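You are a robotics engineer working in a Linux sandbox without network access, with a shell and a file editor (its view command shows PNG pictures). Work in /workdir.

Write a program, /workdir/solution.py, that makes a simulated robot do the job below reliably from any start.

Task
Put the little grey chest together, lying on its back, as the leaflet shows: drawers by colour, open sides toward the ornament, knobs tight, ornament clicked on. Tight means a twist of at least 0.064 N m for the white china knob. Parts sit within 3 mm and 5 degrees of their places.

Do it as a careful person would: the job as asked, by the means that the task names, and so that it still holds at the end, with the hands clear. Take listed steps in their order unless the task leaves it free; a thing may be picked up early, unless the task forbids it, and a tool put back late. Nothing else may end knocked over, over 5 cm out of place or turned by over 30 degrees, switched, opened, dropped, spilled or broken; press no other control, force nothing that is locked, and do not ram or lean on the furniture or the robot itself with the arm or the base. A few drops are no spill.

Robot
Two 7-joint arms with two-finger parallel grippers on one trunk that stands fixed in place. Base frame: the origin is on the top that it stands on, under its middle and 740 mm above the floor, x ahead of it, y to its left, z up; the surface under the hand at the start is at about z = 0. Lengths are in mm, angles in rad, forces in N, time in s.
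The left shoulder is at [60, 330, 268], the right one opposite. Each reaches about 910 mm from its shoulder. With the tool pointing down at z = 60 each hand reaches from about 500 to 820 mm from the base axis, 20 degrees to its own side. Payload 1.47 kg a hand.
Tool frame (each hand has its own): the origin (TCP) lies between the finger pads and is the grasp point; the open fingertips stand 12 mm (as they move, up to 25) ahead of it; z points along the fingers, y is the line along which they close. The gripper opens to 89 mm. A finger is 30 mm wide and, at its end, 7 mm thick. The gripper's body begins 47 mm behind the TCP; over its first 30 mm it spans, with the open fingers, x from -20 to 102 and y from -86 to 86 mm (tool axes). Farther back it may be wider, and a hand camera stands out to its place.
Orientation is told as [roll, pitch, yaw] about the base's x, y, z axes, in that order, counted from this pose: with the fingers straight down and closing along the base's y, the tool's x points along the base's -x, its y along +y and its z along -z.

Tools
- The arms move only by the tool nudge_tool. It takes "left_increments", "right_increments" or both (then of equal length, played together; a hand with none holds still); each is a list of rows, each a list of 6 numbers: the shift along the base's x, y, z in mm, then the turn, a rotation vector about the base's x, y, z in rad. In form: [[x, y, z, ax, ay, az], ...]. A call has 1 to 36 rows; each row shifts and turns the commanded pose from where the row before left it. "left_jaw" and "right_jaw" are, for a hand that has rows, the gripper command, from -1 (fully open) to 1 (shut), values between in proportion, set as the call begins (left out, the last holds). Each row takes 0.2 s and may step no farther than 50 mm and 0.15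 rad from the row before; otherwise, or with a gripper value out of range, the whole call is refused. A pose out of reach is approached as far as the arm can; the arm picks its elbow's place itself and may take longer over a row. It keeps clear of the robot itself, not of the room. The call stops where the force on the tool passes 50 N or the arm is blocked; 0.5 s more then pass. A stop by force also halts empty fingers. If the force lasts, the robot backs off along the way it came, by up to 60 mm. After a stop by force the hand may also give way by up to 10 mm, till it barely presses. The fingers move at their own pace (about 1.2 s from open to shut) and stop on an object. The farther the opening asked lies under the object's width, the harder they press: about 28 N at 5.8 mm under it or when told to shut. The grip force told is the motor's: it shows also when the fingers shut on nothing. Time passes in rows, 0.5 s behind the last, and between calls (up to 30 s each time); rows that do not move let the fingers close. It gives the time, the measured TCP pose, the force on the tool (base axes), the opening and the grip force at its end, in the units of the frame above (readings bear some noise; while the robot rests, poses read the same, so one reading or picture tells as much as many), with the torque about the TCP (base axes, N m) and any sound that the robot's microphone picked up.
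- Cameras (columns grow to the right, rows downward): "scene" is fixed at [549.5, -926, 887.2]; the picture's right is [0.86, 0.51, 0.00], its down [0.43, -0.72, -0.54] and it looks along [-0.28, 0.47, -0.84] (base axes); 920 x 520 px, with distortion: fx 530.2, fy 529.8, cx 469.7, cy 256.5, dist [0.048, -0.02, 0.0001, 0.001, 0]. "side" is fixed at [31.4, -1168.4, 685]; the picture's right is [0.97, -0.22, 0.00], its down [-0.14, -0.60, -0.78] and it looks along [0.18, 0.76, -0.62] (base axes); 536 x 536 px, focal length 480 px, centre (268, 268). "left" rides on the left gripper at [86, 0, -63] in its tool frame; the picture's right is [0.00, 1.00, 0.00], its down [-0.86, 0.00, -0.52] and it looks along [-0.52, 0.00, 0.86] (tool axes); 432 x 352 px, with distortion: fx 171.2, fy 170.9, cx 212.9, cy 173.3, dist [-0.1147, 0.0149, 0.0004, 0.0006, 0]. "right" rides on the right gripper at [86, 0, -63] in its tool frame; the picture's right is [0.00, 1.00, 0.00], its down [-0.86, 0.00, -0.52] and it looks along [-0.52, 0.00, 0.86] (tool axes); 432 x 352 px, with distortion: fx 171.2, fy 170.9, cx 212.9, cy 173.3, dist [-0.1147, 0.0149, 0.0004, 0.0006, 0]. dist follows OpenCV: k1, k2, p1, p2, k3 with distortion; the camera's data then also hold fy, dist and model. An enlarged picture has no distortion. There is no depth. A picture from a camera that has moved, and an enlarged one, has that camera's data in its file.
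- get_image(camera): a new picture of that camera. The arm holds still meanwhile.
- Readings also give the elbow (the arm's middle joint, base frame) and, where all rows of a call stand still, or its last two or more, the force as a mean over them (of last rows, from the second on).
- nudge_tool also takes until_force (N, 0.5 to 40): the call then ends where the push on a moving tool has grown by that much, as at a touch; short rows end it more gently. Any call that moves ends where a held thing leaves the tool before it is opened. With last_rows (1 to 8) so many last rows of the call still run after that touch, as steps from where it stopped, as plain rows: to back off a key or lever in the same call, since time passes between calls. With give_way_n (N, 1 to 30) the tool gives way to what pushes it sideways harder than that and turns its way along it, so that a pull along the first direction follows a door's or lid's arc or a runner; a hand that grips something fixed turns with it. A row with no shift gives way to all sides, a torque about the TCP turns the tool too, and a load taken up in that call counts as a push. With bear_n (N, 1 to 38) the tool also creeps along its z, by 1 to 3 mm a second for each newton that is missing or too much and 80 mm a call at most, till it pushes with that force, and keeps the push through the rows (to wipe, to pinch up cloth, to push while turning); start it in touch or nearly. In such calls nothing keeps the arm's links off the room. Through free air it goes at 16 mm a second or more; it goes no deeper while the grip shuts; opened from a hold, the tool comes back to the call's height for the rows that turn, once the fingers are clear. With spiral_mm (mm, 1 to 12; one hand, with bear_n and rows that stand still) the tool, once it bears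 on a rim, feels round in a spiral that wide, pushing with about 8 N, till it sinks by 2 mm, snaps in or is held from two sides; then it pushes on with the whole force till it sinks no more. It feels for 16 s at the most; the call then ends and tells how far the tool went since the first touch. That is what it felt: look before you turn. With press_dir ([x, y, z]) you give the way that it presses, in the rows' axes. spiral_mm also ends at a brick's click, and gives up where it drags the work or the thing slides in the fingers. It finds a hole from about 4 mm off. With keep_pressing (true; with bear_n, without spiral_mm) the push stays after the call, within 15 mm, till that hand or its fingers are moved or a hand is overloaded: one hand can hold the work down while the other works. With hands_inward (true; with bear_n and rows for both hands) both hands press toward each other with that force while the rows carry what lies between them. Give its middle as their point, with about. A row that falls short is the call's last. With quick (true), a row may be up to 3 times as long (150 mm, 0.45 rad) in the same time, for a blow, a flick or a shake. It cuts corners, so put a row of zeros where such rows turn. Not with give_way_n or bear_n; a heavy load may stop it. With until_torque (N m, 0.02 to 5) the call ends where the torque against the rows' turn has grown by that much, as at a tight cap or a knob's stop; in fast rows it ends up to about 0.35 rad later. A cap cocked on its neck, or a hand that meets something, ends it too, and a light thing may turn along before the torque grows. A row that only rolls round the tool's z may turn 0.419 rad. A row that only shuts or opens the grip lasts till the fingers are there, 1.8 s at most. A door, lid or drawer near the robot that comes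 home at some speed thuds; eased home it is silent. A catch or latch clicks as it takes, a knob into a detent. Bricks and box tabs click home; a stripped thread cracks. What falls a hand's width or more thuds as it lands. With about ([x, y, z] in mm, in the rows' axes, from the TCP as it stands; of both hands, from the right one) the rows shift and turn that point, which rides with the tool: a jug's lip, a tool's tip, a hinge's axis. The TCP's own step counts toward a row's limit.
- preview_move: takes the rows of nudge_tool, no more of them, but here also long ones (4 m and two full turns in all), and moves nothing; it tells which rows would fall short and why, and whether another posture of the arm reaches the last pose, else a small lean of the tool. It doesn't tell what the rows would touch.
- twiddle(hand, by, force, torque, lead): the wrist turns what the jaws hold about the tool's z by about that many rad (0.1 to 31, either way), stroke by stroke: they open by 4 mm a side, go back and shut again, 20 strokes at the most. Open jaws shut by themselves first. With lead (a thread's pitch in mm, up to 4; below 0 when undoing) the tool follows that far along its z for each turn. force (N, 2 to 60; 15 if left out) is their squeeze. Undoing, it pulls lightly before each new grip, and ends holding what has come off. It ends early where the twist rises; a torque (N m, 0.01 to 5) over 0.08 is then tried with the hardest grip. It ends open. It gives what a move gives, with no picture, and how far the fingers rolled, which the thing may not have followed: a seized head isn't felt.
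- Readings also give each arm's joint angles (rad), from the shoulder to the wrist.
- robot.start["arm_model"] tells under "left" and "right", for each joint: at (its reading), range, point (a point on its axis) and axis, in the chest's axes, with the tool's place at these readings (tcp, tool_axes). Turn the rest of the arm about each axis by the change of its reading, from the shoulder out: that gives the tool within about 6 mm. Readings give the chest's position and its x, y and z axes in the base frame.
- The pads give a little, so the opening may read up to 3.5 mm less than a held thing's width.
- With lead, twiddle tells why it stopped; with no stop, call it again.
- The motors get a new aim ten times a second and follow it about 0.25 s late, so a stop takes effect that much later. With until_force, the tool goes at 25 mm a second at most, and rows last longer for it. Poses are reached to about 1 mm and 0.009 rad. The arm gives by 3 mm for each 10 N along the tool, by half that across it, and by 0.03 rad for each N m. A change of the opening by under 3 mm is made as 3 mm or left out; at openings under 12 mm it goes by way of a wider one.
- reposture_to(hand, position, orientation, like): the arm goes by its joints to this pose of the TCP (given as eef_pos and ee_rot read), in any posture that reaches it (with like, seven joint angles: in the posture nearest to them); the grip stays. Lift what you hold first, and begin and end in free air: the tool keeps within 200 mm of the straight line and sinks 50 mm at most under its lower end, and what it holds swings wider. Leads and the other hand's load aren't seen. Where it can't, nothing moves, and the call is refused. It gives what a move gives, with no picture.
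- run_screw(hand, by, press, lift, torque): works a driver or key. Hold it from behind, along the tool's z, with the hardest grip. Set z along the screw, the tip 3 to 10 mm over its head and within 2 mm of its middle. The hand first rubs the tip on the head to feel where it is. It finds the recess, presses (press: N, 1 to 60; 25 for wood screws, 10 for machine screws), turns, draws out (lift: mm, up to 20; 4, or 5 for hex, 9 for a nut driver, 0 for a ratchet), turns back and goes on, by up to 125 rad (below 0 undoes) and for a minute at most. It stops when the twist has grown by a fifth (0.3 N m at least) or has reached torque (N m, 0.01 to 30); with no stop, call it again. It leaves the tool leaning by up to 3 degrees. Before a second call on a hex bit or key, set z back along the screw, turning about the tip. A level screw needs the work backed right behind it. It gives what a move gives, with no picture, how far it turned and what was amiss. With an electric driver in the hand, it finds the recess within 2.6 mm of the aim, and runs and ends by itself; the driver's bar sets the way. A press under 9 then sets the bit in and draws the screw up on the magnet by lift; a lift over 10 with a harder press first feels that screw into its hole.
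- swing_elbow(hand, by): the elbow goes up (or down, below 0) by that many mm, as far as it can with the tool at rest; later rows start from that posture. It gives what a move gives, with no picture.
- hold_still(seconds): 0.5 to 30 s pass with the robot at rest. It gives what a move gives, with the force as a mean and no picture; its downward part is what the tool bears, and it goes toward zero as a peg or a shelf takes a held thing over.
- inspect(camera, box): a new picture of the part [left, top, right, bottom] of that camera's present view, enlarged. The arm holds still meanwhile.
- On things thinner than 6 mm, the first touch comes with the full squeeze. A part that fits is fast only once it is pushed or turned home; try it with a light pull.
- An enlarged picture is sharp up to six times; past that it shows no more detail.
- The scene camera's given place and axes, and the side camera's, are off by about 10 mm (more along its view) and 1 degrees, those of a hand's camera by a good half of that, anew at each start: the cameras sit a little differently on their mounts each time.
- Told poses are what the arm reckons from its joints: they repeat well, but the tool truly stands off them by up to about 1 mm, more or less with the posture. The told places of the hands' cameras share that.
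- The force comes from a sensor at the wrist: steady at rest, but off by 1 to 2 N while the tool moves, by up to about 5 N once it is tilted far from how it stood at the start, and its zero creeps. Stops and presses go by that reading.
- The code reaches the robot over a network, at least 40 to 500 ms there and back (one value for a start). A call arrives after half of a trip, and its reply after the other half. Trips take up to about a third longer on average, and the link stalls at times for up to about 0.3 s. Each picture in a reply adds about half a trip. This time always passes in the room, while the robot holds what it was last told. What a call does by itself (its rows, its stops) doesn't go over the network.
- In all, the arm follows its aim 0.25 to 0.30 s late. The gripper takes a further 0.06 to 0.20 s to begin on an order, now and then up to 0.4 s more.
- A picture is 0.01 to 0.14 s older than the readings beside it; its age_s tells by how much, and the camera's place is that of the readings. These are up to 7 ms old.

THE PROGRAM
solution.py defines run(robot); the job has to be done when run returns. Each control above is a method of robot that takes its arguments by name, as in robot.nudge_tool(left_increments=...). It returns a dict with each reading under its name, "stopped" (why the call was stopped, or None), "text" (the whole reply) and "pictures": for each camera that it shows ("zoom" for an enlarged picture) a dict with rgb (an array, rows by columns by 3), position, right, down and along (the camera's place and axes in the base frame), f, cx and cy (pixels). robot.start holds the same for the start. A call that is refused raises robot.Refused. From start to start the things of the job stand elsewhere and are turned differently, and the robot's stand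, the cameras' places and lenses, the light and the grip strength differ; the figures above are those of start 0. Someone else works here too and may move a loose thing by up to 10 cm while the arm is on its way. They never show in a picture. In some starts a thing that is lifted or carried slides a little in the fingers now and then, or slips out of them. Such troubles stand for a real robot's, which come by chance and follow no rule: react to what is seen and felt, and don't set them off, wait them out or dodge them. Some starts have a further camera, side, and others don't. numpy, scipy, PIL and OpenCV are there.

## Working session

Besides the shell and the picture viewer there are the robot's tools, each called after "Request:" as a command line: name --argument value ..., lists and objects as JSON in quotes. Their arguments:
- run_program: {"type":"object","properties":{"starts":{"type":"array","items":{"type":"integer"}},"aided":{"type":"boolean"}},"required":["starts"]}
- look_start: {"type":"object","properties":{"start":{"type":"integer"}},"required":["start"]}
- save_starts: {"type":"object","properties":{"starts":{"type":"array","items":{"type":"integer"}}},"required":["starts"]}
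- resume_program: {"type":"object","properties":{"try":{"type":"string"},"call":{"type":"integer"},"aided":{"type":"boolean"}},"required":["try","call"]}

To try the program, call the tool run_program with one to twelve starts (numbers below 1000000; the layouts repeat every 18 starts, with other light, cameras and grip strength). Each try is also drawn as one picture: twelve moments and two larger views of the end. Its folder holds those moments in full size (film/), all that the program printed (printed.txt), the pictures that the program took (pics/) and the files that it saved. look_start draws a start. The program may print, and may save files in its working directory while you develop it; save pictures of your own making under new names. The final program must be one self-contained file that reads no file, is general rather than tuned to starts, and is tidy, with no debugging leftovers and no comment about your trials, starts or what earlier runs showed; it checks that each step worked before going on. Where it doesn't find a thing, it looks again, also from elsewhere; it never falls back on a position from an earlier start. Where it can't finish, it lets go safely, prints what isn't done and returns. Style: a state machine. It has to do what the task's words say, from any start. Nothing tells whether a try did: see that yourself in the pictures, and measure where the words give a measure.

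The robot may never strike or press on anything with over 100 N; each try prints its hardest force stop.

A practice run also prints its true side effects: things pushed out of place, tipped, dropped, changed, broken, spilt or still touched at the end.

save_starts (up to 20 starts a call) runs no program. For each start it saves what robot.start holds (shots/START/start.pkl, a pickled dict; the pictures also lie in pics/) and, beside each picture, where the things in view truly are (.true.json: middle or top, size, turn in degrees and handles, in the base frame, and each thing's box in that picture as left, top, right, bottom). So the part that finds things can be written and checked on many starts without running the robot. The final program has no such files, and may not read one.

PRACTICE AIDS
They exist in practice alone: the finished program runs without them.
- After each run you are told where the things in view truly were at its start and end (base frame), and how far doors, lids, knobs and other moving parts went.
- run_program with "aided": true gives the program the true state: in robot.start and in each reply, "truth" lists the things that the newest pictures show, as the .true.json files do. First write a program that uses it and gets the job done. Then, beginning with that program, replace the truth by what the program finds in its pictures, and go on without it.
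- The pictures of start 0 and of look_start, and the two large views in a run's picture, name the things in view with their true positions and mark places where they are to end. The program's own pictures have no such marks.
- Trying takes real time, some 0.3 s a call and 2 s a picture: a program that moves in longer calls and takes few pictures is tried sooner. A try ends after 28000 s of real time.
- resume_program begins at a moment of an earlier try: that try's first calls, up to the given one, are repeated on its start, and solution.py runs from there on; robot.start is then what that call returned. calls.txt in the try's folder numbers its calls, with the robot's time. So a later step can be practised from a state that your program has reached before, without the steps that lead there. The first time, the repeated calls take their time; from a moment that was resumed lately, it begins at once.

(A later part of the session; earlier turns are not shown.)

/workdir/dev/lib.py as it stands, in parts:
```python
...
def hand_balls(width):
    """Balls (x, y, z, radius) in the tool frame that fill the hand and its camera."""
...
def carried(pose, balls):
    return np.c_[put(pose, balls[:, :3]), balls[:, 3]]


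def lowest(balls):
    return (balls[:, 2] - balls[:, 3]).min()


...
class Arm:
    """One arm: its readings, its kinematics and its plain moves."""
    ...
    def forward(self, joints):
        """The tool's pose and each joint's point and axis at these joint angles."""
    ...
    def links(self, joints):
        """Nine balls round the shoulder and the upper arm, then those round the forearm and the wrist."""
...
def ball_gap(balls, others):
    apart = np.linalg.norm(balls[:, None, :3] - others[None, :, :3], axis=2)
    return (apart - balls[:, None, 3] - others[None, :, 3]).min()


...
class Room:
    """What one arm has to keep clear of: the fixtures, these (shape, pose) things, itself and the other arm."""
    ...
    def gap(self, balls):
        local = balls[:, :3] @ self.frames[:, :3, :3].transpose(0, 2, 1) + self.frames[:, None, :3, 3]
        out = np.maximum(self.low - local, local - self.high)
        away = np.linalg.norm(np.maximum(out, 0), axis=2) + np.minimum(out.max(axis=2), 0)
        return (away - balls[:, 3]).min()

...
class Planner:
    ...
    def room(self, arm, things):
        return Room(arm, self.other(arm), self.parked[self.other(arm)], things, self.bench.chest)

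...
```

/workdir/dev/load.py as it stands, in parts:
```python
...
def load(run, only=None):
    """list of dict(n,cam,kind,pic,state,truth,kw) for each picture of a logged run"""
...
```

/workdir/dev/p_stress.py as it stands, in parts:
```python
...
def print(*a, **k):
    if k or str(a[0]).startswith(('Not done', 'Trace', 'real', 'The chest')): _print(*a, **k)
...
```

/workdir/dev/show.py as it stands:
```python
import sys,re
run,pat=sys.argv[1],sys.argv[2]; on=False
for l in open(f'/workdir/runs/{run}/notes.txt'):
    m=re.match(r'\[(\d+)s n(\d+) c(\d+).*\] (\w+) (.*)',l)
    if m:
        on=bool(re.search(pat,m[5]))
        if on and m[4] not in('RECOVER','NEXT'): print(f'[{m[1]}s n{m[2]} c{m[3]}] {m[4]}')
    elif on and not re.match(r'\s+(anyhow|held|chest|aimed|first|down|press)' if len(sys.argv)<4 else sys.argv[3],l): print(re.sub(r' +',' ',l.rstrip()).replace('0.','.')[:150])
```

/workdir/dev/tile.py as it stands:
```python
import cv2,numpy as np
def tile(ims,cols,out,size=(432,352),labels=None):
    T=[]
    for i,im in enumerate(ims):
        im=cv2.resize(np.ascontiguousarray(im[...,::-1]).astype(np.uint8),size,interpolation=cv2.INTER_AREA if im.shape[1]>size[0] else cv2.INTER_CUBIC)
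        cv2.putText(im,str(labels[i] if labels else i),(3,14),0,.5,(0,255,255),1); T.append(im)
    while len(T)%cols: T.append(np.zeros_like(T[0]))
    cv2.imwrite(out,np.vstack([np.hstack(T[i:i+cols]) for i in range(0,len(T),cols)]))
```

View /workdir/runs/026_start55/film.png

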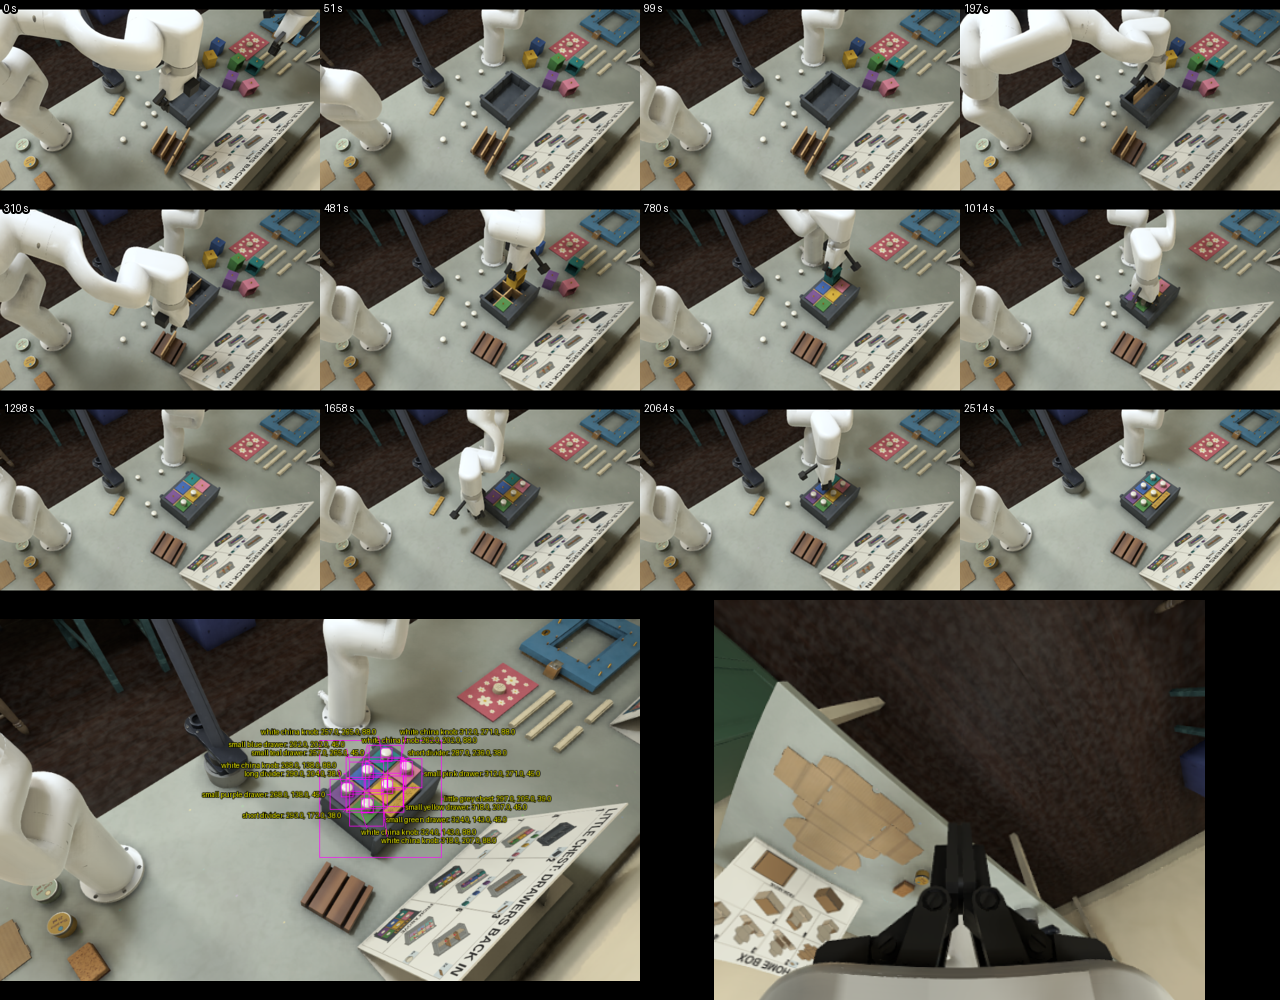

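```bash
cd /workdir; sed -n 225,300p runs/026_start55/notes.txt | cut -c1-170; python - <<'EOF'
import json
for run,a,b in (('026_start55',420,480),('026_start64',615,640)):
  print(run)
  for l in open(f'runs/{run}/log.jsonl'):
    e=json.loads(l)
    if a<=e['n']<=b and e['name'] in('reposture_to','nudge_tool'):
        r=e['reply']; h=e['kw'].get('hand') or ('left' if 'left_increments' in e['kw'] else 'right')
        print(e['n'],e['name'][:5],h,[round(x) for x in e['kw'].get('position',[])],[round(x,2) for x in e['kw'].get('like',[])],'->',r.get('refused') or ([round(x) for x in r[h+'_eef_pos']],[round(x,2) for x in r[h+'_joint angles']]))
EOF
```

```text
[1074s n400 c400 r1410] TIGHTEN yellow drawer's knob
   twiddle [   -0.8    -0.1    -3.4    -3.9    -2.4 -2004.3] 2.007 2 None
   twiddle [   -0.3     0.8    -5.6    -5.7    -4.4 -2580.3] 12.008 5 None
   twiddle [   -0.4     1.5    -6.7    -9.     -2.6 -2580.3] 12.008 5 None
   twiddle [    0.8     1.4    -8.9     5.8    -0.8 -2485.3] 11.24 6 the twist at the wrist rose to the torque asked for
[1230s n407 c407 r1667] CHECK yellow drawer's knob
   press None -0.04 [-0.4 -1.2  0.9]
[1240s n411 c411 r1678] NEXT yellow drawer's knob
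[1240s n411 c411 r1678] PICK pink drawer's knob
   errand left [ 0.34 -0.69  0.79  2.42 -2.65 -1.29 -0.2 ] 15 28 False [ 47. 112.   0.]
   refused 3 [ 0.52 -0.69  0.29  2.5  -1.39 -0.03 -0.74] [ 0.34 -0.69  0.79  2.42 -2.65 -1.29 -0.2 ]
   refused 2 [ 0.42 -0.7   0.54  2.47 -2.   -0.66 -0.48] [ 0.34 -0.69  0.79  2.42 -2.65 -1.29 -0.2 ]
   refused 1 [ 0.38 -0.7   0.66  2.45 -2.32 -0.98 -0.35] [ 0.34 -0.69  0.79  2.42 -2.65 -1.29 -0.2 ]
   refused 0 [ 0.35 -0.71  0.72  2.44 -2.47 -1.14 -0.29] [ 0.34 -0.69  0.79  2.42 -2.65 -1.29 -0.2 ]
   refused 3 [ 0.17 -0.78  0.68  2.17 -2.48 -1.46 -0.31] [ 0.34 -0.69  0.79  2.42 -2.65 -1.29 -0.2 ]
   refused 2 [ 0.27 -0.73  0.73  2.3  -2.57 -1.37 -0.25] [ 0.34 -0.69  0.79  2.42 -2.65 -1.29 -0.2 ]
   refused 1 [ 0.31 -0.71  0.75  2.36 -2.62 -1.32 -0.22] [ 0.34 -0.69  0.79  2.42 -2.65 -1.29 -0.2 ]
   refused 0 [ 0.31 -0.71  0.75  2.36 -2.62 -1.32 -0.22] [ 0.32 -0.7   0.77  2.39 -2.63 -1.31 -0.21]
   refused 3 [ 0.12 -0.65  0.87  2.04 -2.66 -1.56 -0.18] [ 0.34 -0.69  0.79  2.42 -2.65 -1.29 -0.2 ]
   refused 2 [ 0.24 -0.67  0.83  2.22 -2.66 -1.42 -0.18] [ 0.34 -0.69  0.79  2.42 -2.65 -1.29 -0.2 ]
   refused 1 [ 0.29 -0.68  0.81  2.32 -2.66 -1.35 -0.19] [ 0.34 -0.69  0.79  2.42 -2.65 -1.29 -0.2 ]
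   refused 0 [ 0.29 -0.68  0.81  2.32 -2.66 -1.35 -0.19] [ 0.31 -0.69  0.8   2.37 -2.65 -1.32 -0.19]
!!! PICK: the left arm finds no way across
[1270s n436 c424 r1713] RECOVER pink drawer's knob
[1270s n436 c424 r1714] PICK pink drawer's knob
   errand right [-2.95 -1.33 -1.2   1.9  -0.9   1.79 -1.4 ] 24 24 True [ 47. 112.   0.]
   seen 0.96 27 [-0.979 -2.512  0.     0.     0.     0.007]
   close 0.98 161 [ 0.134  0.586  0.263  0.    -0.001 -0.002]
   grip 23.7 [-0.04 -0.09 -0.22] [-0.1  1.4  1. ]
[1331s n456 c444 r1786] SET_ASIDE pink drawer's knob
!!! SET_ASIDE: the right arm finds no way across
[1331s n456 c444 r1794] RECOVER pink drawer's knob
[1331s n456 c444 r1794] REROUTE pink drawer's knob
[1331s n456 c444 r1796] SET_ASIDE pink drawer's knob
   refused 3 [-2.95 -1.32 -1.2   1.9  -0.9   1.79 -1.4 ] [-2.8  -1.99 -0.98  1.79 -0.42  1.86 -1.81]
   refused 3 [-2.83 -0.5  -2.12  1.75  0.62  2.02 -3.  ] [-2.92 -1.88 -0.44  2.34 -0.5   1.92 -1.85]
   refused 2 [-2.83 -0.5  -2.12  1.75  0.62  2.02 -3.  ] [-2.87 -1.19 -1.28  2.05  0.06  1.97 -2.42]
   refused 1 [-2.83 -0.5  -2.12  1.75  0.62  2.02 -3.  ] [-2.85 -0.84 -1.7   1.9   0.34  2.   -2.71]
   refused 1 [-2.86 -0.89 -1.67  1.9   0.32  1.99 -2.67] [-2.87 -1.19 -1.28  2.05  0.06  1.97 -2.42]
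   refused 0 [-2.86 -0.89 -1.67  1.9   0.32  1.99 -2.67] [-2.87 -1.04 -1.48  1.97  0.19  1.98 -2.55]
!!! SET_ASIDE: the right arm finds no way across
[1354s n466 c448 r1835] RECOVER pink drawer's knob
[1354s n466 c448 r1835] REROUTE pink drawer's knob
[1354s n466 c448 r1836] SET_ASIDE pink drawer's knob
!!! SET_ASIDE: the right arm finds no way across
[1354s n466 c448 r1847] RECOVER pink drawer's knob
[1354s n466 c448 r1847] REROUTE pink drawer's knob
[1354s n466 c448 r1848] SET_ASIDE pink drawer's knob
!!! SET_ASIDE: the right arm finds no way across
[1354s n466 c448 r1863] RECOVER pink drawer's knob
[1354s n466 c448 r1863] REROUTE pink drawer's knob
[1354s n466 c448 r1865] SET_ASIDE pink drawer's knob
!!! SET_ASIDE: the right arm finds no way across
[1354s n466 c448 r1877] RECOVER pink drawer's knob
[1354s n466 c448 r1877] REROUTE pink drawer's knob
[1354s n466 c448 r1878] SET_ASIDE pink drawer's knob
   aside [-0.21  0.17 -0.16] [-0.3  1.1  1.2] [130.  80.   0.]
[1403s n473 c455 r1917] PICK pink drawer's knob
   errand left [ 1.3  -0.77 -0.    2.64  0.    1.27  2.08] 28 28 False [130.  80.   0.]
   refused 3 [-2.96 -1.3  -0.9   1.84 -0.75  2.25 -2.01] [-2.63 -0.61 -0.45  1.75 -0.37  1.83 -1.01]
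   refused 2 [-2.96 -1.3  -0.9   1.84 -0.75  2.25 -2.01] [-2.79 -0.96 -0.67  1.79 -0.56  2.04 -1.51]
   refused 1 [-2.86 -1.14 -0.78  1.81 -0.66  2.15 -1.74] [-2.79 -0.96 -0.67  1.79 -0.56  2.04 -1.51]
   refused 0 [-2.79 -1.08 -0.72  1.8  -0.63  2.12 -1.59] [-2.79 -0.96 -0.67  1.79 -0.56  2.04 -1.51]
   seen 0.84 31 [ 0.446  0.204  0.     0.     0.    -0.   ]
   close 0.93 201 [-0.149 -0.89  -0.343  0.    -0.    -0.009]
   grip 23.9 [-0.36  0.51 -0.03] [ 0.6 -0.7  0.1]
[1451s n498 c476 r1952] CARRY pink drawer's knob
   chest 0.81 314 [ 0.364  0.892  0.189 -0.     0.    -0.006]
[1457s n502 c480 r1959] AIM pink drawer's knob
   held 0 [0.77 0.8 ] 48 [ 0.148  0.353  0.068  0.     0.    -0.   ] [-0.84   0.221  1.124  0.     0.     0.   ]
   held 0 [0.87 0.87] 197 [-0.196  0.722 -0.375  0.    -0.    -0.   ] [ 0.02   0.728 -0.614  0.    -0.001 -0.   ]
   chest 0.81 655 [ 0.214  0.442  0.935 -0.001 -0.001 -0.002]
   drawer 0.7 129 [ 0.059  0.009 -0.116 -0.     0.     0.003]
[1462s n506 c484 r1968] INSERT pink drawer's knob
   aimed [0.2 0.2 2.5 2.  0.2 5. ] [ 0.8 -1.  -1.4] [0.16 0.13 0.01]
   first True [-0.3  0.1 -3.7  0.   0.2  5. ] [ 0.1 -1.  -0.4] [-0.02 -0.11  0.01] True
026_start55
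420 repos left [50, 120, 240] [0.34, -0.69, 0.79, 2.42, -2.65, -1.29, -0.2] -> it found no way there; nothing moved
421 repos left [53, 64, 241] [0.36, -0.7, 0.72, 2.44, -2.49, -1.13, -0.27] -> ([53, 65, 241], [0.35, -0.71, 0.72, 2.44, -2.47, -1.14, -0.29])
422 repos left [50, 120, 240] [0.34, -0.69, 0.79, 2.42, -2.65, -1.29, -0.2] -> it found no way there; nothing moved
423 repos left [52, 65, 340] [0.15, -0.79, 0.69, 2.17, -2.47, -1.47, -0.33] -> ([53, 65, 340], [0.17, -0.78, 0.68, 2.17, -2.48, -1.46, -0.31])
424 repos left [50, 120, 240] [0.34, -0.69, 0.79, 2.42, -2.65, -1.29, -0.2] -> it found no way there; nothing moved
425 repos left [52, 88, 289] [0.25, -0.74, 0.73, 2.3, -2.57, -1.37, -0.26] -> ([52, 89, 288], [0.27, -0.73, 0.73, 2.3, -2.57, -1.37, -0.25])
426 repos left [50, 120, 240] [0.34, -0.69, 0.79, 2.42, -2.65, -1.29, -0.2] -> it found no way there; nothing moved
427 repos left [51, 103, 264] [0.3, -0.71, 0.76, 2.36, -2.61, -1.33, -0.23] -> ([51, 104, 264], [0.31, -0.71, 0.75, 2.36, -2.62, -1.32, -0.22])
428 repos left [50, 120, 240] [0.34, -0.69, 0.79, 2.42, -2.65, -1.29, -0.2] -> it found no way there; nothing moved
429 repos left [50, 112, 252] [0.32, -0.7, 0.77, 2.39, -2.63, -1.31, -0.21] -> it found no way there; nothing moved
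430 repos left [48, 80, 340] [0.11, -0.66, 0.87, 2.04, -2.65, -1.57, -0.19] -> ([48, 80, 340], [0.12, -0.65, 0.87, 2.04, -2.66, -1.56, -0.18])
431 repos left [50, 120, 240] [0.34, -0.69, 0.79, 2.42, -2.65, -1.29, -0.2] -> it found no way there; nothing moved
432 repos left [50, 97, 291] [0.23, -0.67, 0.83, 2.23, -2.65, -1.43, -0.19] -> ([50, 96, 291], [0.24, -0.67, 0.83, 2.23, -2.66, -1.42, -0.18])
433 repos left [50, 120, 240] [0.34, -0.69, 0.79, 2.42, -2.65, -1.29, -0.2] -> it found no way there; nothing moved
434 repos left [50, 107, 265] [0.29, -0.68, 0.81, 2.32, -2.66, -1.36, -0.19] -> ([50, 107, 266], [0.29, -0.68, 0.81, 2.32, -2.66, -1.35, -0.19])
435 repos left [50, 120, 240] [0.34, -0.69, 0.79, 2.42, -2.65, -1.29, -0.2] -> it found no way there; nothing moved
436 repos left [50, 113, 253] [0.31, -0.69, 0.8, 2.37, -2.65, -1.32, -0.19] -> it found no way there; nothing moved
437 nudge right [] [] -> ([-273, -702, 329], [-2.14, 0.07, -0.17, 1.67, 0.01, 1.4, -0.01])
438 repos left [396, 34, 377] [-0.36, -0.63, 0.6, 2.29, -1.99, -0.65, -0.14] -> ([396, 33, 377], [-0.35, -0.63, 0.61, 2.28, -2.01, -0.65, -0.12])
439 repos left [523, 535, 538] [-1.0, -0.59, 0.4, 2.26, -1.33, 0.05, -0.09] -> ([523, 535, 538], [-0.97, -0.58, 0.38, 2.25, -1.33, 0.06, -0.1])
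440 repos left [54, 797, 475] [-1.65, -0.55, 0.2, 2.22, -0.66, 0.75, -0.05] -> ([53, 796, 475], [-1.6, -0.55, 0.16, 2.23, -0.7, 0.76, -0.02])
441 repos left [-160, 576, 340] [-2.3, -0.5, -0.0, 2.19, 0.0, 1.45, 0.0] -> ([-160, 576, 340], [-2.23, -0.51, -0.05, 2.19, -0.03, 1.45, 0.03])
442 repos left [-273, 703, 330] [-2.3, 0.07, 0.0, 1.66, 0.0, 1.41, 0.0] -> ([-274, 703, 330], [-2.19, 0.07, -0.12, 1.67, 0.01, 1.4, -0.01])
443 repos right [-160, -576, 340] [-2.33, -0.51, 0.02, 2.19, 0.01, 1.45, -0.01] -> ([-160, -575, 340], [-2.26, -0.51, -0.03, 2.19, -0.02, 1.45, 0.01])
444 repos right [-142, -241, 469] [-2.46, -1.1, -0.32, 2.06, -0.46, 1.9, -0.44] -> ([-142, -241, 469], [-2.41, -1.11, -0.33, 2.05, -0.48, 1.93, -0.4])
445 repos right [78, -1, 340] [-2.67, -1.69, -0.62, 1.92, -0.9, 2.35, -0.9] -> ([78, -1, 339], [-2.65, -1.71, -0.6, 1.92, -0.9, 2.37, -0.88])
446 repos right [84, 99, 240] [-2.95, -1.33, -1.2, 1.9, -0.9, 1.79, -1.4] -> ([84, 99, 240], [-2.95, -1.32, -1.2, 1.91, -0.89, 1.78, -1.41])
448 nudge right [] [] -> ([76, 119, 156], [-2.93, -1.4, -1.36, 1.97, -1.03, 1.65, -1.42])
449 nudge right [] [] -> ([74, 128, 117], [-2.91, -1.44, -1.44, 1.98, -1.1, 1.59, -1.43])
452 nudge right [] [] -> ([59, 118, 67], [-2.92, -1.5, -1.53, 2.05, -1.19, 1.52, -1.4])
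453 nudge right [] [] -> ([51, 113, 36], [-2.92, -1.53, -1.59, 2.08, -1.25, 1.47, -1.39])
454 nudge right [] [] -> ([51, 113, 36], [-2.92, -1.53, -1.59, 2.08, -1.25, 1.47, -1.39])
455 nudge right [] [] -> ([51, 113, 121], [-2.92, -1.45, -1.42, 2.04, -1.09, 1.59, -1.37])
456 nudge right [] [] -> ([84, 99, 241], [-2.95, -1.32, -1.2, 1.9, -0.9, 1.79, -1.4])
457 repos right [40, 37, 344] [-2.8, -1.99, -0.98, 1.79, -0.42, 1.86, -1.81] -> it found no way there; nothing moved
458 repos right [31, 67, 289] [-2.87, -1.66, -1.09, 1.84, -0.66, 1.83, -1.6] -> ([31, 67, 289], [-2.9, -1.6, -1.12, 1.85, -0.62, 1.79, -1.65])
459 repos right [40, 37, 344] [-2.8, -1.99, -0.98, 1.79, -0.42, 1.86, -1.81] -> ([40, 38, 344], [-2.83, -0.5, -2.12, 1.75, 0.62, 2.02, -3.0])
460 repos right [10, -145, 388] [-2.92, -1.88, -0.44, 2.34, -0.5, 1.92, -1.85] -> it found no way there; nothing moved
461 repos right [-43, -113, 343] [-2.87, -1.19, -1.28, 2.05, 0.06, 1.97, -2.42] -> it found no way there; nothing moved
462 repos right [-28, -42, 328] [-2.85, -0.84, -1.7, 1.9, 0.34, 2.0, -2.71] -> it found no way there; nothing moved
463 repos right [-1, -1, 328] [-2.84, -0.67, -1.91, 1.83, 0.48, 2.01, -2.85] -> ([-1, -1, 329], [-2.86, -0.71, -1.87, 1.83, 0.46, 2.0, -2.82])
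464 repos right [-28, -42, 328] [-2.85, -0.84, -1.7, 1.9, 0.34, 2.0, -2.71] -> ([-28, -42, 328], [-2.86, -0.89, -1.67, 1.9, 0.32, 1.99, -2.67])
465 repos right [-43, -113, 343] [-2.87, -1.19, -1.28, 2.05, 0.06, 1.97, -2.42] -> it found no way there; nothing moved
466 repos right [-41, -81, 335] [-2.87, -1.04, -1.48, 1.97, 0.19, 1.98, -2.55] -> it found no way there; nothing moved
467 repos right [140, 104, 240] [-2.87, -1.16, -1.31, 1.71, -0.9, 1.96, -2.31] -> ([140, 104, 240], [-2.87, -1.16, -1.31, 1.71, -0.9, 1.96, -2.31])
469 nudge right [] [] -> ([134, 91, 160], [-2.94, -1.27, -1.4, 1.91, -1.0, 1.83, -2.27])
470 nudge right [] [] -> ([132, 86, 121], [-2.96, -1.31, -1.46, 1.98, -1.06, 1.76, -2.25])
471 nudge right [] [] -> ([131, 85, 45], [-2.96, -1.39, -1.6, 2.02, -1.19, 1.66, -2.25])
472 nudge right [] [] -> ([131, 86, 36], [-2.95, -1.4, -1.62, 2.02, -1.2, 1.64, -2.25])
473 nudge right [] [] -> ([131, 86, 36], [-2.96, -1.4, -1.62, 2.02, -1.2, 1.64, -2.25])
474 nudge left [] [] -> ([-274, 703, 330], [-2.19, 0.07, -0.12, 1.67, 0.01, 1.4, -0.01])
475 nudge right [] [] -> ([138, 110, 117], [-2.89, -1.3, -1.5, 1.88, -1.07, 1.76, -2.3])
476 nudge right [] [] -> ([140, 104, 240], [-2.88, -1.16, -1.31, 1.72, -0.9, 1.96, -2.31])
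477 repos right [120, -5, 340] [-2.51, -1.67, -0.56, 1.75, -0.9, 2.66, -1.57] -> ([120, -5, 341], [-2.96, -1.3, -0.9, 1.84, -0.75, 2.25, -2.01])
478 repos right [-234, -214, 494] [-2.63, -0.61, -0.45, 1.75, -0.37, 1.83, -1.01] -> it found no way there; nothing moved
479 repos right [-59, -53, 453] [-2.79, -0.96, -0.67, 1.79, -0.56, 2.04, -1.51] -> it found no way there; nothing moved
480 repos right [35, -15, 404] [-2.88, -1.13, -0.78, 1.81, -0.65, 2.15, -1.76] -> ([35, -16, 404], [-2.86, -1.14, -0.78, 1.81, -0.66, 2.15, -1.75])
026_start64
615 nudge left [] [] -> ([61, -128, 117], [-2.89, -1.43, -1.45, 1.99, -1.09, 1.57, -1.4])
618 nudge left [] [] -> ([48, -119, 67], [-2.9, -1.49, -1.54, 2.06, -1.19, 1.5, -1.37])
619 nudge left [] [] -> ([40, -115, 36], [-2.9, -1.51, -1.6, 2.08, -1.24, 1.45, -1.36])
620 nudge left [] [] -> ([40, -114, 36], [-2.9, -1.51, -1.6, 2.09, -1.24, 1.45, -1.36])
621 nudge left [] [] -> ([40, -115, 121], [-2.89, -1.42, -1.43, 2.05, -1.09, 1.56, -1.34])
622 nudge left [] [] -> ([73, -107, 240], [-2.91, -1.3, -1.22, 1.89, -0.89, 1.77, -1.39])
623 repos left [149, -52, 329] [-2.88, -1.91, -0.63, 1.87, -0.99, 2.13, -1.3] -> it found no way there; nothing moved
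624 repos left [87, -84, 301] [-2.9, -1.6, -0.92, 1.88, -0.94, 1.95, -1.34] -> ([87, -84, 302], [-3.03, -1.4, -1.06, 1.9, -0.79, 1.77, -1.47])
625 repos left [149, -52, 329] [-2.88, -1.91, -0.63, 1.87, -0.99, 2.13, -1.3] -> ([149, -52, 329], [-2.61, 0.11, -2.72, 1.94, 0.6, 1.69, -2.81])
626 repos left [-40, 4, 245] [-2.55, -0.24, -2.03, 1.93, 0.22, 1.77, -2.36] -> it found no way there; nothing moved
627 repos left [45, -36, 268] [-2.58, -0.07, -2.38, 1.93, 0.41, 1.73, -2.59] -> ([45, -36, 268], [-2.44, -0.05, -2.52, 1.94, 0.42, 1.73, -2.6])
628 repos left [-40, 4, 245] [-2.55, -0.24, -2.03, 1.93, 0.22, 1.77, -2.36] -> it found no way there; nothing moved
629 repos left [0, -17, 250] [-2.49, -0.15, -2.28, 1.93, 0.32, 1.75, -2.48] -> it found no way there; nothing moved
630 repos left [22, -27, 257] [-2.46, -0.1, -2.4, 1.93, 0.37, 1.74, -2.54] -> ([21, -27, 257], [-2.39, -0.1, -2.48, 1.93, 0.38, 1.74, -2.54])
631 repos left [0, -17, 250] [-2.49, -0.15, -2.28, 1.93, 0.32, 1.75, -2.48] -> it found no way there; nothing moved
632 repos left [223, 124, 293] [-2.83, 0.52, -2.81, 2.28, 0.29, 1.69, -1.88] -> ([224, 124, 293], [-2.81, 0.51, -2.83, 2.28, 0.28, 1.69, -1.87])
633 repos left [104, 135, 420] [-2.72, 0.95, -2.66, 2.07, 0.2, 1.98, -2.06] -> ([104, 136, 420], [-2.6, 0.9, -2.69, 2.07, 0.16, 1.97, -1.97])
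634 repos left [-42, 190, 569] [-2.2, 1.13, -2.62, 1.68, -0.01, 2.01, -2.05] -> ([-41, 190, 568], [-2.08, 1.06, -2.59, 1.68, -0.08, 2.01, -1.95])
635 repos left [-234, 333, 438] [-0.81, 0.44, -2.22, 1.77, -0.29, 1.99, -1.85] -> ([-234, 332, 438], [-0.79, 0.43, -2.23, 1.77, -0.3, 2.0, -1.84])
636 repos left [-7, 666, 293] [0.47, -0.18, -1.85, 1.85, -0.49, 1.97, -1.75] -> ([-6, 666, 293], [0.42, -0.22, -1.78, 1.85, -0.52, 1.99, -1.72])
637 repos left [403, 414, 218] [1.74, -0.8, -1.47, 1.93, -0.7, 1.95, -1.66] -> ([404, 413, 217], [1.74, -0.79, -1.48, 1.94, -0.69, 1.94, -1.67])
638 repos left [187, -25, 240] [3.02, -1.43, -1.1, 2.02, -0.9, 1.93, -1.56] -> ([187, -25, 240], [2.98, -1.36, -1.13, 2.02, -0.86, 1.88, -1.6])
640 nudge left [] [] -> ([172, -17, 160], [2.92, -1.46, -1.27, 2.21, -0.99, 1.76, -1.58])
```

```bash
cd /workdir/dev; cat load.py | head -40; cat > t51.py <<'EOF'
from util import *
import glob,json
np.set_printoptions(suppress=True,linewidth=220,precision=2)
D=[]
for f in sorted(glob.glob('/workdir/runs/02[0-9]_*/log.jsonl')):
    start=None; last=None
    for l in open(f):
        if '"reposture_to"' not in l[:60] and start is not None and 'left_joint angles' not in l: continue
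        e=json.loads(l); r=e['reply']
        if start is None: start=r
        if 'arm_model' not in start: break
        if e['name']=='reposture_to' and 'like' in e['kw']:
            h=e['kw']['hand']; o='left' if h=='right' else 'right'
            D.append(dict(run=f.split('/')[3],n=e['n'],hand=h,like=np.array(e['kw']['like']),pos=e['kw']['position'],frm=np.array(last[h+'_joint angles']),other=np.array(last[o+'_joint angles']),width=last[h+'_width'],refused=r.get('refused'),got=np.array(r.get(h+'_joint angles',[np.nan]*7)),start=start))
        if 'left_joint angles' in r: last=r
pickle.dump(D,open('/tmp/D.pkl','wb'))
print(len(D),sum(bool(d['refused']) for d in D))
for d in D:
    if not d['refused'] and abs(d['got']-d['like']).max()>.45: print(d['run'],d['n'],d['hand'][0],d['frm'],d['like'],d['got'])
EOF
python t51.py
```

```text
import sys,json,glob,re,os; sys.path.insert(0,'/workdir/dev')
import numpy as np, cv2
from scipy.spatial.transform import Rotation
def load(run, only=None):
    """list of dict(n,cam,kind,pic,state,truth,kw) for each picture of a logged run"""
    files=sorted([f for f in glob.glob(run+'/pics/*.png') if not os.path.basename(f).startswith('000_')],key=lambda f:int(os.path.basename(f).split('_')[0]))
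    out=[];state=None;i=0
    for l in open(run+'/log.jsonl'):
        d=json.loads(l);r=d['reply']
        if d['name']=='start': start=r; state=r; continue
        if 'left_eef_pos' in r: state=r
        for c,p in (r.get('pictures') or {}).items():
            if i>=len(files): break
            f=files[i];i+=1
            e=dict(n=d['n'],cam=d['kw']['camera'],kind=c,state=state,truth=r.get('truth'),kw=d['kw'],file=f,start=start,pic=dict(p))
            if only is None or only(e): e['pic']['rgb']=cv2.imread(f)[...,::-1].copy(); out.append(e)
    return out
def toolpose(state,h):
    T=np.eye(4);T[:3,:3]=Rotation.from_euler('xyz',state[h+'_ee_rot']).as_matrix()*[-1,1,-1];T[:3,3]=state[h+'_eef_pos'];return T
SURVEYS=sorted(glob.glob('/workdir/runs/01[45]_start*'),key=lambda s:int(s.split('start')[1]))
def alltruth(es):
    T={}
    for e in es:
        for t in e['truth'] or []: T[(t['name'],round(t['centre'][0]/9),round(t['centre'][1]/9))]=t
    return list(T.values())
8384 161
020_start39 344 l [ 0.12 -0.64 -0.24  2.25  0.73  0.54  1.33] [ 0.71 -1.14 -0.48  2.34  1.46 -0.04  0.1 ] [ 0.15 -0.92 -0.35  2.34  1.72  0.44  0.11]
022_start41 150 r [ 1.   -0.08  0.05  2.09  0.    1.12  0.85] [-0.65 -0.    0.03  1.88  0.    1.26  0.43] [ 0.08 -0.01 -0.7   1.88 -0.    1.26  0.43]
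022_start41 216 r [ 0.94 -0.09  0.02  2.12 -0.    1.1   0.76] [-0.68 -0.01  0.01  1.89 -0.    1.25  0.38] [-0.19 -0.02 -0.47  1.9  -0.01  1.25  0.39]
022_start43 3 r [ 0.46 -0.07  0.26  1.8   0.02  1.41 -2.42] [-0.92 -0.    0.13  1.73  0.01  1.41 -1.21] [-0.32  0.01 -0.47  1.72  0.01  1.42 -1.21]
022_start45 300 r [ 1.05  0.09  0.22  1.9  -0.03  1.15 -0.41] [ 0.95 -0.31  0.    2.32  0.    1.13  1.  ] [ 1.    0.    0.19  2.   -0.01  1.14 -0.12]
022_start50 461 r [ 0.39 -0.11  0.    2.04 -0.    1.22 -0.59] [ 1.3   0.02 -0.    1.99  0.    1.14 -0.79] [ 0.83  0.02  0.47  1.98 -0.02  1.14 -0.78]
022_start51 468 r [-1.47  0.04  0.07  1.77  0.    1.33  0.14] [-0.35  0.   -0.13  1.88  0.01  1.26  0.27] [-0.93  0.    0.45  1.88  0.    1.26  0.28]
023_start12 164 r [-2.18  0.07 -0.12  1.66  0.01  1.41 -0.01] [-0.8  -0.01 -0.07  1.66 -0.02  1.62  0.29] [-1.28 -0.01  0.41  1.66 -0.01  1.62  0.29]
023_start12 180 r [ 0.08 -0.06  0.28  1.19 -0.3   1.48  1.09] [-1.11  0.01  0.14  1.43 -0.15  1.44  0.55] [-0.55  0.01 -0.43  1.43 -0.14  1.44  0.55]
023_start16 182 r [-2.25  0.07 -0.05  1.66  0.    1.41 -0.  ] [-0.82  0.02 -0.03  1.85  0.    1.27 -1.07] [-1.34  0.02  0.49  1.85 -0.01  1.27 -1.07]
023_start3 523 r [-0.32 -0.03 -0.11  1.91  0.    1.26  0.19] [-1.39  0.02  0.02  1.79  0.    1.33  0.09] [-0.78  0.03 -0.6   1.78  0.02  1.34  0.08]
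023_start3 546 r [ 0.89 -0.03 -0.3   2.14 -0.    1.03  1.08] [-0.43  0.01  0.06  1.98  0.01  1.16  0.72] [ 0.34  0.01 -0.72  1.98  0.01  1.16  0.71]
023_start7 204 l [ 1.81 -1.27  0.1   2.54 -0.11  1.25  0.06] [ 0.9  -1.68  0.08  2.25 -0.34  1.06  0.31] [-0.6  -1.42 -0.4   2.16  1.07  1.63 -0.77]
023_start7 352 r [-0.45 -0.03 -0.09  2.05  0.01  1.13  0.71] [-1.44  0.02  0.02  1.86  0.    1.26  0.35] [-0.87  0.02 -0.55  1.86  0.02  1.26  0.34]
023_start7 522 l [ 1.53 -0.92  0.02  2.92  0.02  1.14  2.97] [ 1.62 -1.35 -0.03  2.62 -0.49  1.19  0.81] [ 0.13 -1.01  0.24  2.24 -2.42 -1.24  2.66]
023_start7 523 l [ 0.13 -1.01  0.24  2.24 -2.42 -1.24  2.66] [ 0.68 -1.08  0.13  2.58 -1.61  0.24  1.67] [ 0.09 -1.16  0.31  2.44 -1.91 -0.26  2.21]
023_start9 179 r [-0.37 -0.07 -0.06  1.95  0.    1.26 -0.54] [-1.39  0.    0.03  1.8   0.    1.33 -0.27] [-0.83  0.01 -0.55  1.8   0.01  1.34 -0.28]
023_start9 205 r [ 0.43 -0.07  0.03  2.17  0.01  1.05  1.07] [-0.5  -0.03  0.03  2.    0.01  1.17  0.71] [-0.04 -0.03 -0.41  2.   -0.01  1.17  0.72]
023_start9 487 l [ 0.37 -0.1   0.02  2.03 -0.    1.22  0.57] [1.28 0.03 0.   1.97 0.   1.14 0.76] [ 0.8   0.03  0.5   1.97 -0.02  1.14  0.77]
024_start10 245 l [-2.43 -0.45 -0.27  1.46 -0.46  1.59 -0.64] [-2.85 -0.97 -0.34  1.26 -0.84  1.74 -1.33] [-0.58 -0.55  0.5   1.22  1.96  2.47 -2.36]
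024_start10 269 l [-2.85 -0.79 -0.65  0.62 -0.71  1.92 -0.71] [-2.57 -0.36 -0.32  1.14 -0.36  1.66 -0.35] [-2.74 -0.7  -0.49  0.92 -0.28  1.61  0.37]
024_start10 313 l [-2.54 -0.5  -0.19  1.51 -0.39  1.75 -1.24] [-2.8  -1.09 -0.29  1.37 -0.85  2.1  -2.43] [-0.55  0.76  2.6   1.45 -0.12  1.75 -2.98]
024_start11 353 l [-0.21 -1.36  1.51  1.63  0.3   1.67  1.58] [ 0.23 -1.35  1.08  1.26  0.13  1.62  1.56] [ 0.34 -0.86  1.64  1.23 -0.5   1.72  1.95]
024_start14 268 l [ 1.84 -1.42 -1.2   2.62  1.73  0.14  1.87] [ 2.12 -1.63 -1.34  2.43  1.3   0.22  0.47] [ 2.03 -1.09 -1.46  2.42  1.64  0.72  0.39]
024_start4 253 l [ 1.32 -0.82  0.35  2.78  2.65 -0.67  1.17] [ 0.21 -1.18  0.63  2.6   0.44 -0.32  0.44] [ 0.89 -0.71  0.53  2.38  1.23 -0.86 -0.67]
024_start6 252 l [-0.48 -0.07  0.12  1.81 -0.17  1.59 -0.41] [-1.43 -0.    0.09  1.74 -0.08  1.5  -0.21] [-0.94  0.   -0.4   1.74 -0.08  1.5  -0.21]
024_start6 510 l [ 1.09 -0.26  0.06  2.27  0.02  1.13  2.71] [ 1.91 -1.12 -0.65  2.   -0.14  1.51  0.71] [ 1.04 -0.68 -0.42  1.98  0.47  1.64  0.1 ]
024_start6 512 l [ 1.04 -0.68 -0.42  1.98  0.47  1.64  0.1 ] [ 1.89 -1.33 -0.89  1.86  0.09  1.76 -0.6 ] [ 1.52 -0.84 -1.04  1.83  0.46  1.91 -1.05]
024_start8 304 r [ 0.37 -0.52 -0.33  2.48  2.65 -1.06 -1.85] [ 0.19 -0.89  0.55  2.63  1.33 -0.34 -1.78] [ 1.52 -0.71 -0.27  2.53  1.28 -1.18 -2.2 ]
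024_start8 306 r [ 1.52 -0.71 -0.27  2.53  1.28 -1.18 -2.2 ] [ 0.77 -0.99  0.58  2.65  0.64 -0.4  -1.96] [ 1.1  -0.79  0.5   2.55  1.09 -0.62 -2.53]
025_start14 991 l [ 0.58 -0.84 -0.26  1.59  0.13  1.7   1.2 ] [ 1.76 -1.09 -0.88  1.69 -0.1   1.64  1.4 ] [ 1.09 -0.45 -0.93  1.65  0.55  1.81  0.81]
025_start15 632 l [ 0.22  0.01  0.    2.    0.    1.13 -2.05] [ 1.17 -0.01 -0.    2.02  0.    1.13 -0.34] [ 0.68 -0.01  0.49  2.02  0.01  1.13 -0.35]
025_start2 386 l [ 0.64  0.01  0.08  2.3  -0.    0.83 -1.44] [ 1.42 -0.02 -0.51  2.18  1.32 -0.   -0.98] [ 0.71 -0.02  0.19  2.18  1.34  0.01 -0.99]
026_start55 459 r [-2.9  -1.6  -1.12  1.85 -0.62  1.79 -1.65] [-2.8  -1.99 -0.98  1.79 -0.42  1.86 -1.81] [-2.83 -0.5  -2.12  1.75  0.62  2.02 -3.  ]
026_start55 592 r [-0.41 -0.08 -0.04  1.8   0.    1.57  0.04] [-1.36 -0.01 -0.02  1.74  0.    1.49  0.02] [-0.85 -0.01 -0.53  1.74  0.    1.49  0.02]
026_start64 625 l [-3.03 -1.4  -1.06  1.9  -0.79  1.77 -1.47] [-2.88 -1.91 -0.63  1.87 -0.99  2.13 -1.3 ] [-2.61  0.11 -2.72  1.94  0.6   1.69 -2.81]
```

```bash
cd /workdir/dev; cat > t52.py <<'EOF'
from util import *
from lib import _thaw
np.set_printoptions(suppress=True,linewidth=220,precision=2)
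D=pickle.load(open('/tmp/D.pkl','rb')); cache={}
def arms(d):
    if d['run'] not in cache: cache[d['run']]={n:Arm(type('R',(),dict(start=d['start'])),n) for n in('left','right')}
    A=cache[d['run']]; return A[d['hand']],A['left' if d['hand']=='right' else 'right']
def feats(d,j):
    a,o=arms(d); room=Room(a,o,d['other'],[],None); hb=hand_balls(d['width']); hand=carried(a.forward(j)[0],hb); links=a.links(j)
    mast=Room(a,o,d['other'],[],None); mast.frames,mast.low,mast.high=mast.frames[2:],mast.low[2:],mast.high[2:]
    return np.array([mast.gap(links),mast.gap(hand),lowest(links),ball_gap(hand,room.columns),ball_gap(hand,links[:9]),ball_gap(links[9:],room.columns[:7]),ball_gap(np.vstack([hand,links]),room.other),ball_gap(hand[:2],links[9:15])])
if __name__=='__main__':
  print('mast-links mast-hand lowest hand-col hand-upper fore-col other cam-fore')
  for d in D:
    if d['refused'] and abs(d['like']-d['frm']).max()<.45 and d['run']>'022': print(d['run'],d['n'],d['hand'][0],d['like'],feats(d,d['frm']).round(),feats(d,d['like']).round())
  F=np.array([feats(d,d['got']) for d in D if not d['refused']]); print(np.percentile(F,[0,.05,.2,1],axis=0).round())
  G=np.array([d['got'] for d in D if not d['refused']]); print(np.percentile(G,[0,.1,1,50,99,99.9,100],axis=0))
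EOF
python t52.py
```

```text
mast-links mast-hand lowest hand-col hand-upper fore-col other cam-fore
024_start1 306 l [ 0.28  0.15 -0.12  1.78  0.5   2.89 -1.51] [213. 299. 198. 201. 120. 158. 418.  73.] [213. 324. 198. 171.  82. 158. 462.  36.]
024_start1 308 l [ 0.28  0.15 -0.12  1.78  0.5   2.89 -1.51] [213. 310. 198. 180.  97. 158. 448.  54.] [213. 324. 198. 171.  82. 158. 462.  36.]
024_start1 309 l [ 0.3   0.19 -0.15  1.8   0.57  2.83 -1.49] [213. 310. 198. 180.  97. 158. 448.  54.] [213. 317. 198. 173.  89. 158. 457.  45.]
024_start10 251 l [-2.18 -0.9  -0.83  1.59 -0.46  2.01 -2.7 ] [-11.  75. 198. 277. 223. 158. 350.  50.] [-67.  -6. 198. 282. 227. 158. 315.  52.]
024_start10 253 l [-2.18 -0.9  -0.83  1.59 -0.46  2.01 -2.7 ] [-54.  26. 198. 281. 223. 158. 330.  50.] [-67.  -6. 198. 282. 227. 158. 315.  52.]
024_start11 343 l [ 0.44 -1.05  0.75  1.23 -0.02  1.36  2.15] [ 53.   8. 198. 442. 353. 158. 311.  77.] [110. -65. 198. 488. 364. 158. 371.  82.]
024_start11 344 l [ 0.6  -0.86  0.63  1.27 -0.04  1.42  2.25] [ 53.   8. 198. 442. 353. 158. 311.  77.] [ 83. -24. 198. 464. 361. 158. 353.  80.]
024_start11 345 l [ 0.69 -0.76  0.57  1.28 -0.05  1.44  2.3 ] [ 53.   8. 198. 442. 353. 158. 311.  77.] [ 73.  -9. 198. 453. 360. 158. 335.  79.]
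024_start4 260 l [ 0.71 -0.9   0.48  2.58 -0.71 -0.76 -0.42] [ 92. -13. 198. 281. 255. 109. 185. 120.] [ 89. -25. 198. 265. 239. 106. 169. 120.]
024_start4 268 l [ 0.99 -0.95 -0.38  2.64 -1.3   0.02  0.84] [216. 215. 198. 190. 193.  85. 307. 119.] [225. 286. 198. 225. 228.  95. 382. 114.]
024_start6 107 r [ 0.78 -1.2   1.38  2.7  -0.28  1.22  1.73] [ 15.   5. 198. 116.  99.  87. 232.  99.] [ 22.   0. 198. 110.  89.  83. 226.  93.]
024_start6 110 r [ 0.76 -1.24  1.34  2.67 -0.28  1.22  1.66] [ 11.   5. 198. 131. 114.  97. 233. 103.] [ 16.  -4. 198. 116.  95.  88. 223.  95.]
024_start6 111 r [ 0.78 -1.26  1.22  2.65 -0.27  1.23  1.51] [ 11.   5. 198. 131. 114.  97. 233. 103.] [ 11.  -2. 198. 123. 103.  93. 228.  99.]
024_start6 113 r [ 0.78 -1.26  1.22  2.65 -0.27  1.23  1.51] [ 10.   1. 198. 127. 109.  95. 229. 101.] [ 11.  -2. 198. 123. 103.  93. 228.  99.]
024_start6 115 r [ 0.72 -1.18  1.59  2.71 -0.3   1.21  1.96] [ 17.   4. 198. 118. 100.  86. 234.  94.] [ 32.   4. 187. 106.  86.  79. 231.  87.]
024_start6 116 r [ 0.76 -1.24  1.43  2.7  -0.36  1.22  1.82] [ 17.   4. 198. 118. 100.  86. 234.  94.] [ 21.  -1. 198. 111.  90.  83. 226.  90.]
024_start6 117 r [ 0.78 -1.27  1.35  2.69 -0.39  1.23  1.76] [ 17.   4. 198. 118. 100.  86. 234.  94.] [ 18.   1. 198. 114.  95.  84. 230.  92.]
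024_start6 118 r [ 0.78 -1.29  1.31  2.69 -0.4   1.23  1.72] [ 17.   4. 198. 118. 100.  86. 234.  94.] [ 17.   2. 198. 116.  97.  85. 233.  93.]
025_start15 452 l [ 1.53 -0.44 -1.    2.28  1.66  0.13  1.27] [239. 401. 198. 241. 212. 134. 493.  93.] [245. 448. 198. 311. 276. 144. 499. 105.]
026_start55 420 l [ 0.34 -0.69  0.79  2.42 -2.65 -1.29 -0.2 ] [102.  27. 198. 133. 101. 124. 219. 112.] [ 84.  60. 198.  54.  23. 128. 263.  80.]
026_start55 422 l [ 0.34 -0.69  0.79  2.42 -2.65 -1.29 -0.2 ] [100.  29. 198.  89.  56. 125. 276.  99.] [ 84.  60. 198.  54.  23. 128. 263.  80.]
026_start55 424 l [ 0.34 -0.69  0.79  2.42 -2.65 -1.29 -0.2 ] [114.  44. 198. 123.  72. 152. 280.  59.] [ 84.  60. 198.  54.  23. 128. 263.  80.]
026_start55 426 l [ 0.34 -0.69  0.79  2.42 -2.65 -1.29 -0.2 ] [104.  46. 198.  89.  46. 143. 271.  70.] [ 84.  60. 198.  54.  23. 128. 263.  80.]
026_start55 428 l [ 0.34 -0.69  0.79  2.42 -2.65 -1.29 -0.2 ] [ 94.  52. 198.  71.  34. 137. 265.  75.] [ 84.  60. 198.  54.  23. 128. 263.  80.]
026_start55 429 l [ 0.32 -0.7   0.77  2.39 -2.63 -1.31 -0.21] [ 94.  52. 198.  71.  34. 137. 265.  75.] [ 89.  55. 198.  63.  29. 132. 264.  77.]
026_start55 431 l [ 0.34 -0.69  0.79  2.42 -2.65 -1.29 -0.2 ] [ 82.  38. 198. 135.  75. 158. 228.  41.] [ 84.  60. 198.  54.  23. 128. 263.  80.]
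026_start55 433 l [ 0.34 -0.69  0.79  2.42 -2.65 -1.29 -0.2 ] [ 84.  44. 198.  94.  46. 148. 243.  61.] [ 84.  60. 198.  54.  23. 128. 263.  80.]
026_start55 435 l [ 0.34 -0.69  0.79  2.42 -2.65 -1.29 -0.2 ] [ 87.  51. 198.  74.  33. 141. 251.  70.] [ 84.  60. 198.  54.  23. 128. 263.  80.]
026_start55 436 l [ 0.31 -0.69  0.8   2.37 -2.65 -1.32 -0.19] [ 87.  51. 198.  74.  33. 141. 251.  70.] [ 85.  55. 198.  64.  28. 135. 257.  75.]
026_start55 462 r [-2.85 -0.84 -1.7   1.9   0.34  2.   -2.71] [213.  44. 198. 143. 216. 158. 129.  49.] [136. -13. 198. 126. 167. 158.  61.  54.]
026_start55 465 r [-2.87 -1.19 -1.28  2.05  0.06  1.97 -2.42] [136. -13. 198. 126. 168. 158.  61.  56.] [ 54. -18. 198. 144. 114. 158. 122.  63.]
026_start55 466 r [-2.87 -1.04 -1.48  1.97  0.19  1.98 -2.55] [136. -13. 198. 126. 168. 158.  61.  56.] [ 91. -26. 198. 163. 138. 158.  77.  59.]
026_start55 481 r [-2.79 -0.96 -0.67  1.79 -0.56  2.04 -1.51] [ 69.  26. 198. 235. 188. 158. 215.  81.] [-35. -11. 198. 243. 203. 158. 289.  99.]
026_start55 483 r [-2.79 -0.96 -0.67  1.79 -0.56  2.04 -1.51] [ 15. -12. 198. 239. 193. 158. 250.  90.] [-35. -11. 198. 243. 203. 158. 289.  99.]
026_start64 629 l [-2.49 -0.15 -2.28  1.93  0.32  1.75 -2.48] [138.  30. 198. 142. 226. 158. 123.  73.] [100. -12. 198. 121. 218. 158.  77.  75.]
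026_start64 631 l [-2.49 -0.15 -2.28  1.93  0.32  1.75 -2.48] [118.   3. 198. 131. 224. 158.  95.  74.] [100. -12. 198. 121. 218. 158.  77.  75.]
[[-54. -14. 119.  32.  24.  -8.   6. -17.]
 [  4.  -5. 153.  38.  33.  24.  28.  43.]
 [ 17.  19. 156.  47.  42.  30.  52.  55.]
 [ 53.  51. 188.  64.  67.  46.  73.  69.]]
[[-3.03 -1.84 -2.83  0.44 -2.67 -1.64 -3.02]
 [-2.88 -1.72 -1.85  0.73 -2.48 -1.55 -3.  ]
 [-2.25 -1.42 -1.31  1.23 -0.63 -0.8  -2.99]
 [-0.15 -0.31 -0.01  2.19  0.    1.38 -0.  ]
 [ 1.97  0.61  0.57  2.87  2.61  1.88  2.98]
 [ 2.75  0.9   1.41  2.96  2.72  2.49  3.  ]
 [ 3.02  1.17  2.6   3.08  2.72  2.77  3.  ]]
```

```bash
cd /workdir; python dev/show.py 026_start58 'right short' | cut -c1-175 | head -120
```

```text
[207s n88 c88] PICK
 errand right [-.62 -.32 -. 2.33 . 1.13 -2.28] 22 28 False [ 367. -549. 8.]
 seen .85 53 [ 1.144 1.286 . . . -.003]
 close .76 175 [ .448 -.941 .522 -.001 . .002]
 grip 6.1 [-.12 .03 .04] [. . .2]
[237s n101 c101] CARRY
[240s n104 c104] AIM
[277s n109 c109] INSERT
[285s n112 c112] AIM
[288s n117 c117] INSERT
[296s n120 c120] AIM
[298s n125 c125] INSERT
[308s n128 c128] AIM
[311s n133 c133] INSERT
[326s n140 c140] AIM
[328s n145 c145] INSERT
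[342s n150 c150] AIM
[349s n160 c160] INSERT
[357s n163 c163] AIM
[364s n173 c173] INSERT
!!! INSERT: the right short divider does not go in
[381s n181 c181] REROUTE
[381s n181 c181] SET_ASIDE
 aside [ .49 .13 -.17] [.1 .1 .7] [25. 2. .]
[402s n189 c189] PICK
 errand right [ 1.07 -.25 -. 2.26 . 1.12 -1.28] 28 28 False [25. 2. .]
 seen 1.0 73 [.8 .287 . . . .006]
 close 1.0 252 [ .059 .357 .77 -. -.002 . ]
 grip 6.1 [-.41 -.36 -.16] [.1 . .3]
[428s n203 c203] CARRY
[431s n206 c206] AIM
[438s n211 c211] INSERT
[458s n218 c218] CHECK
```

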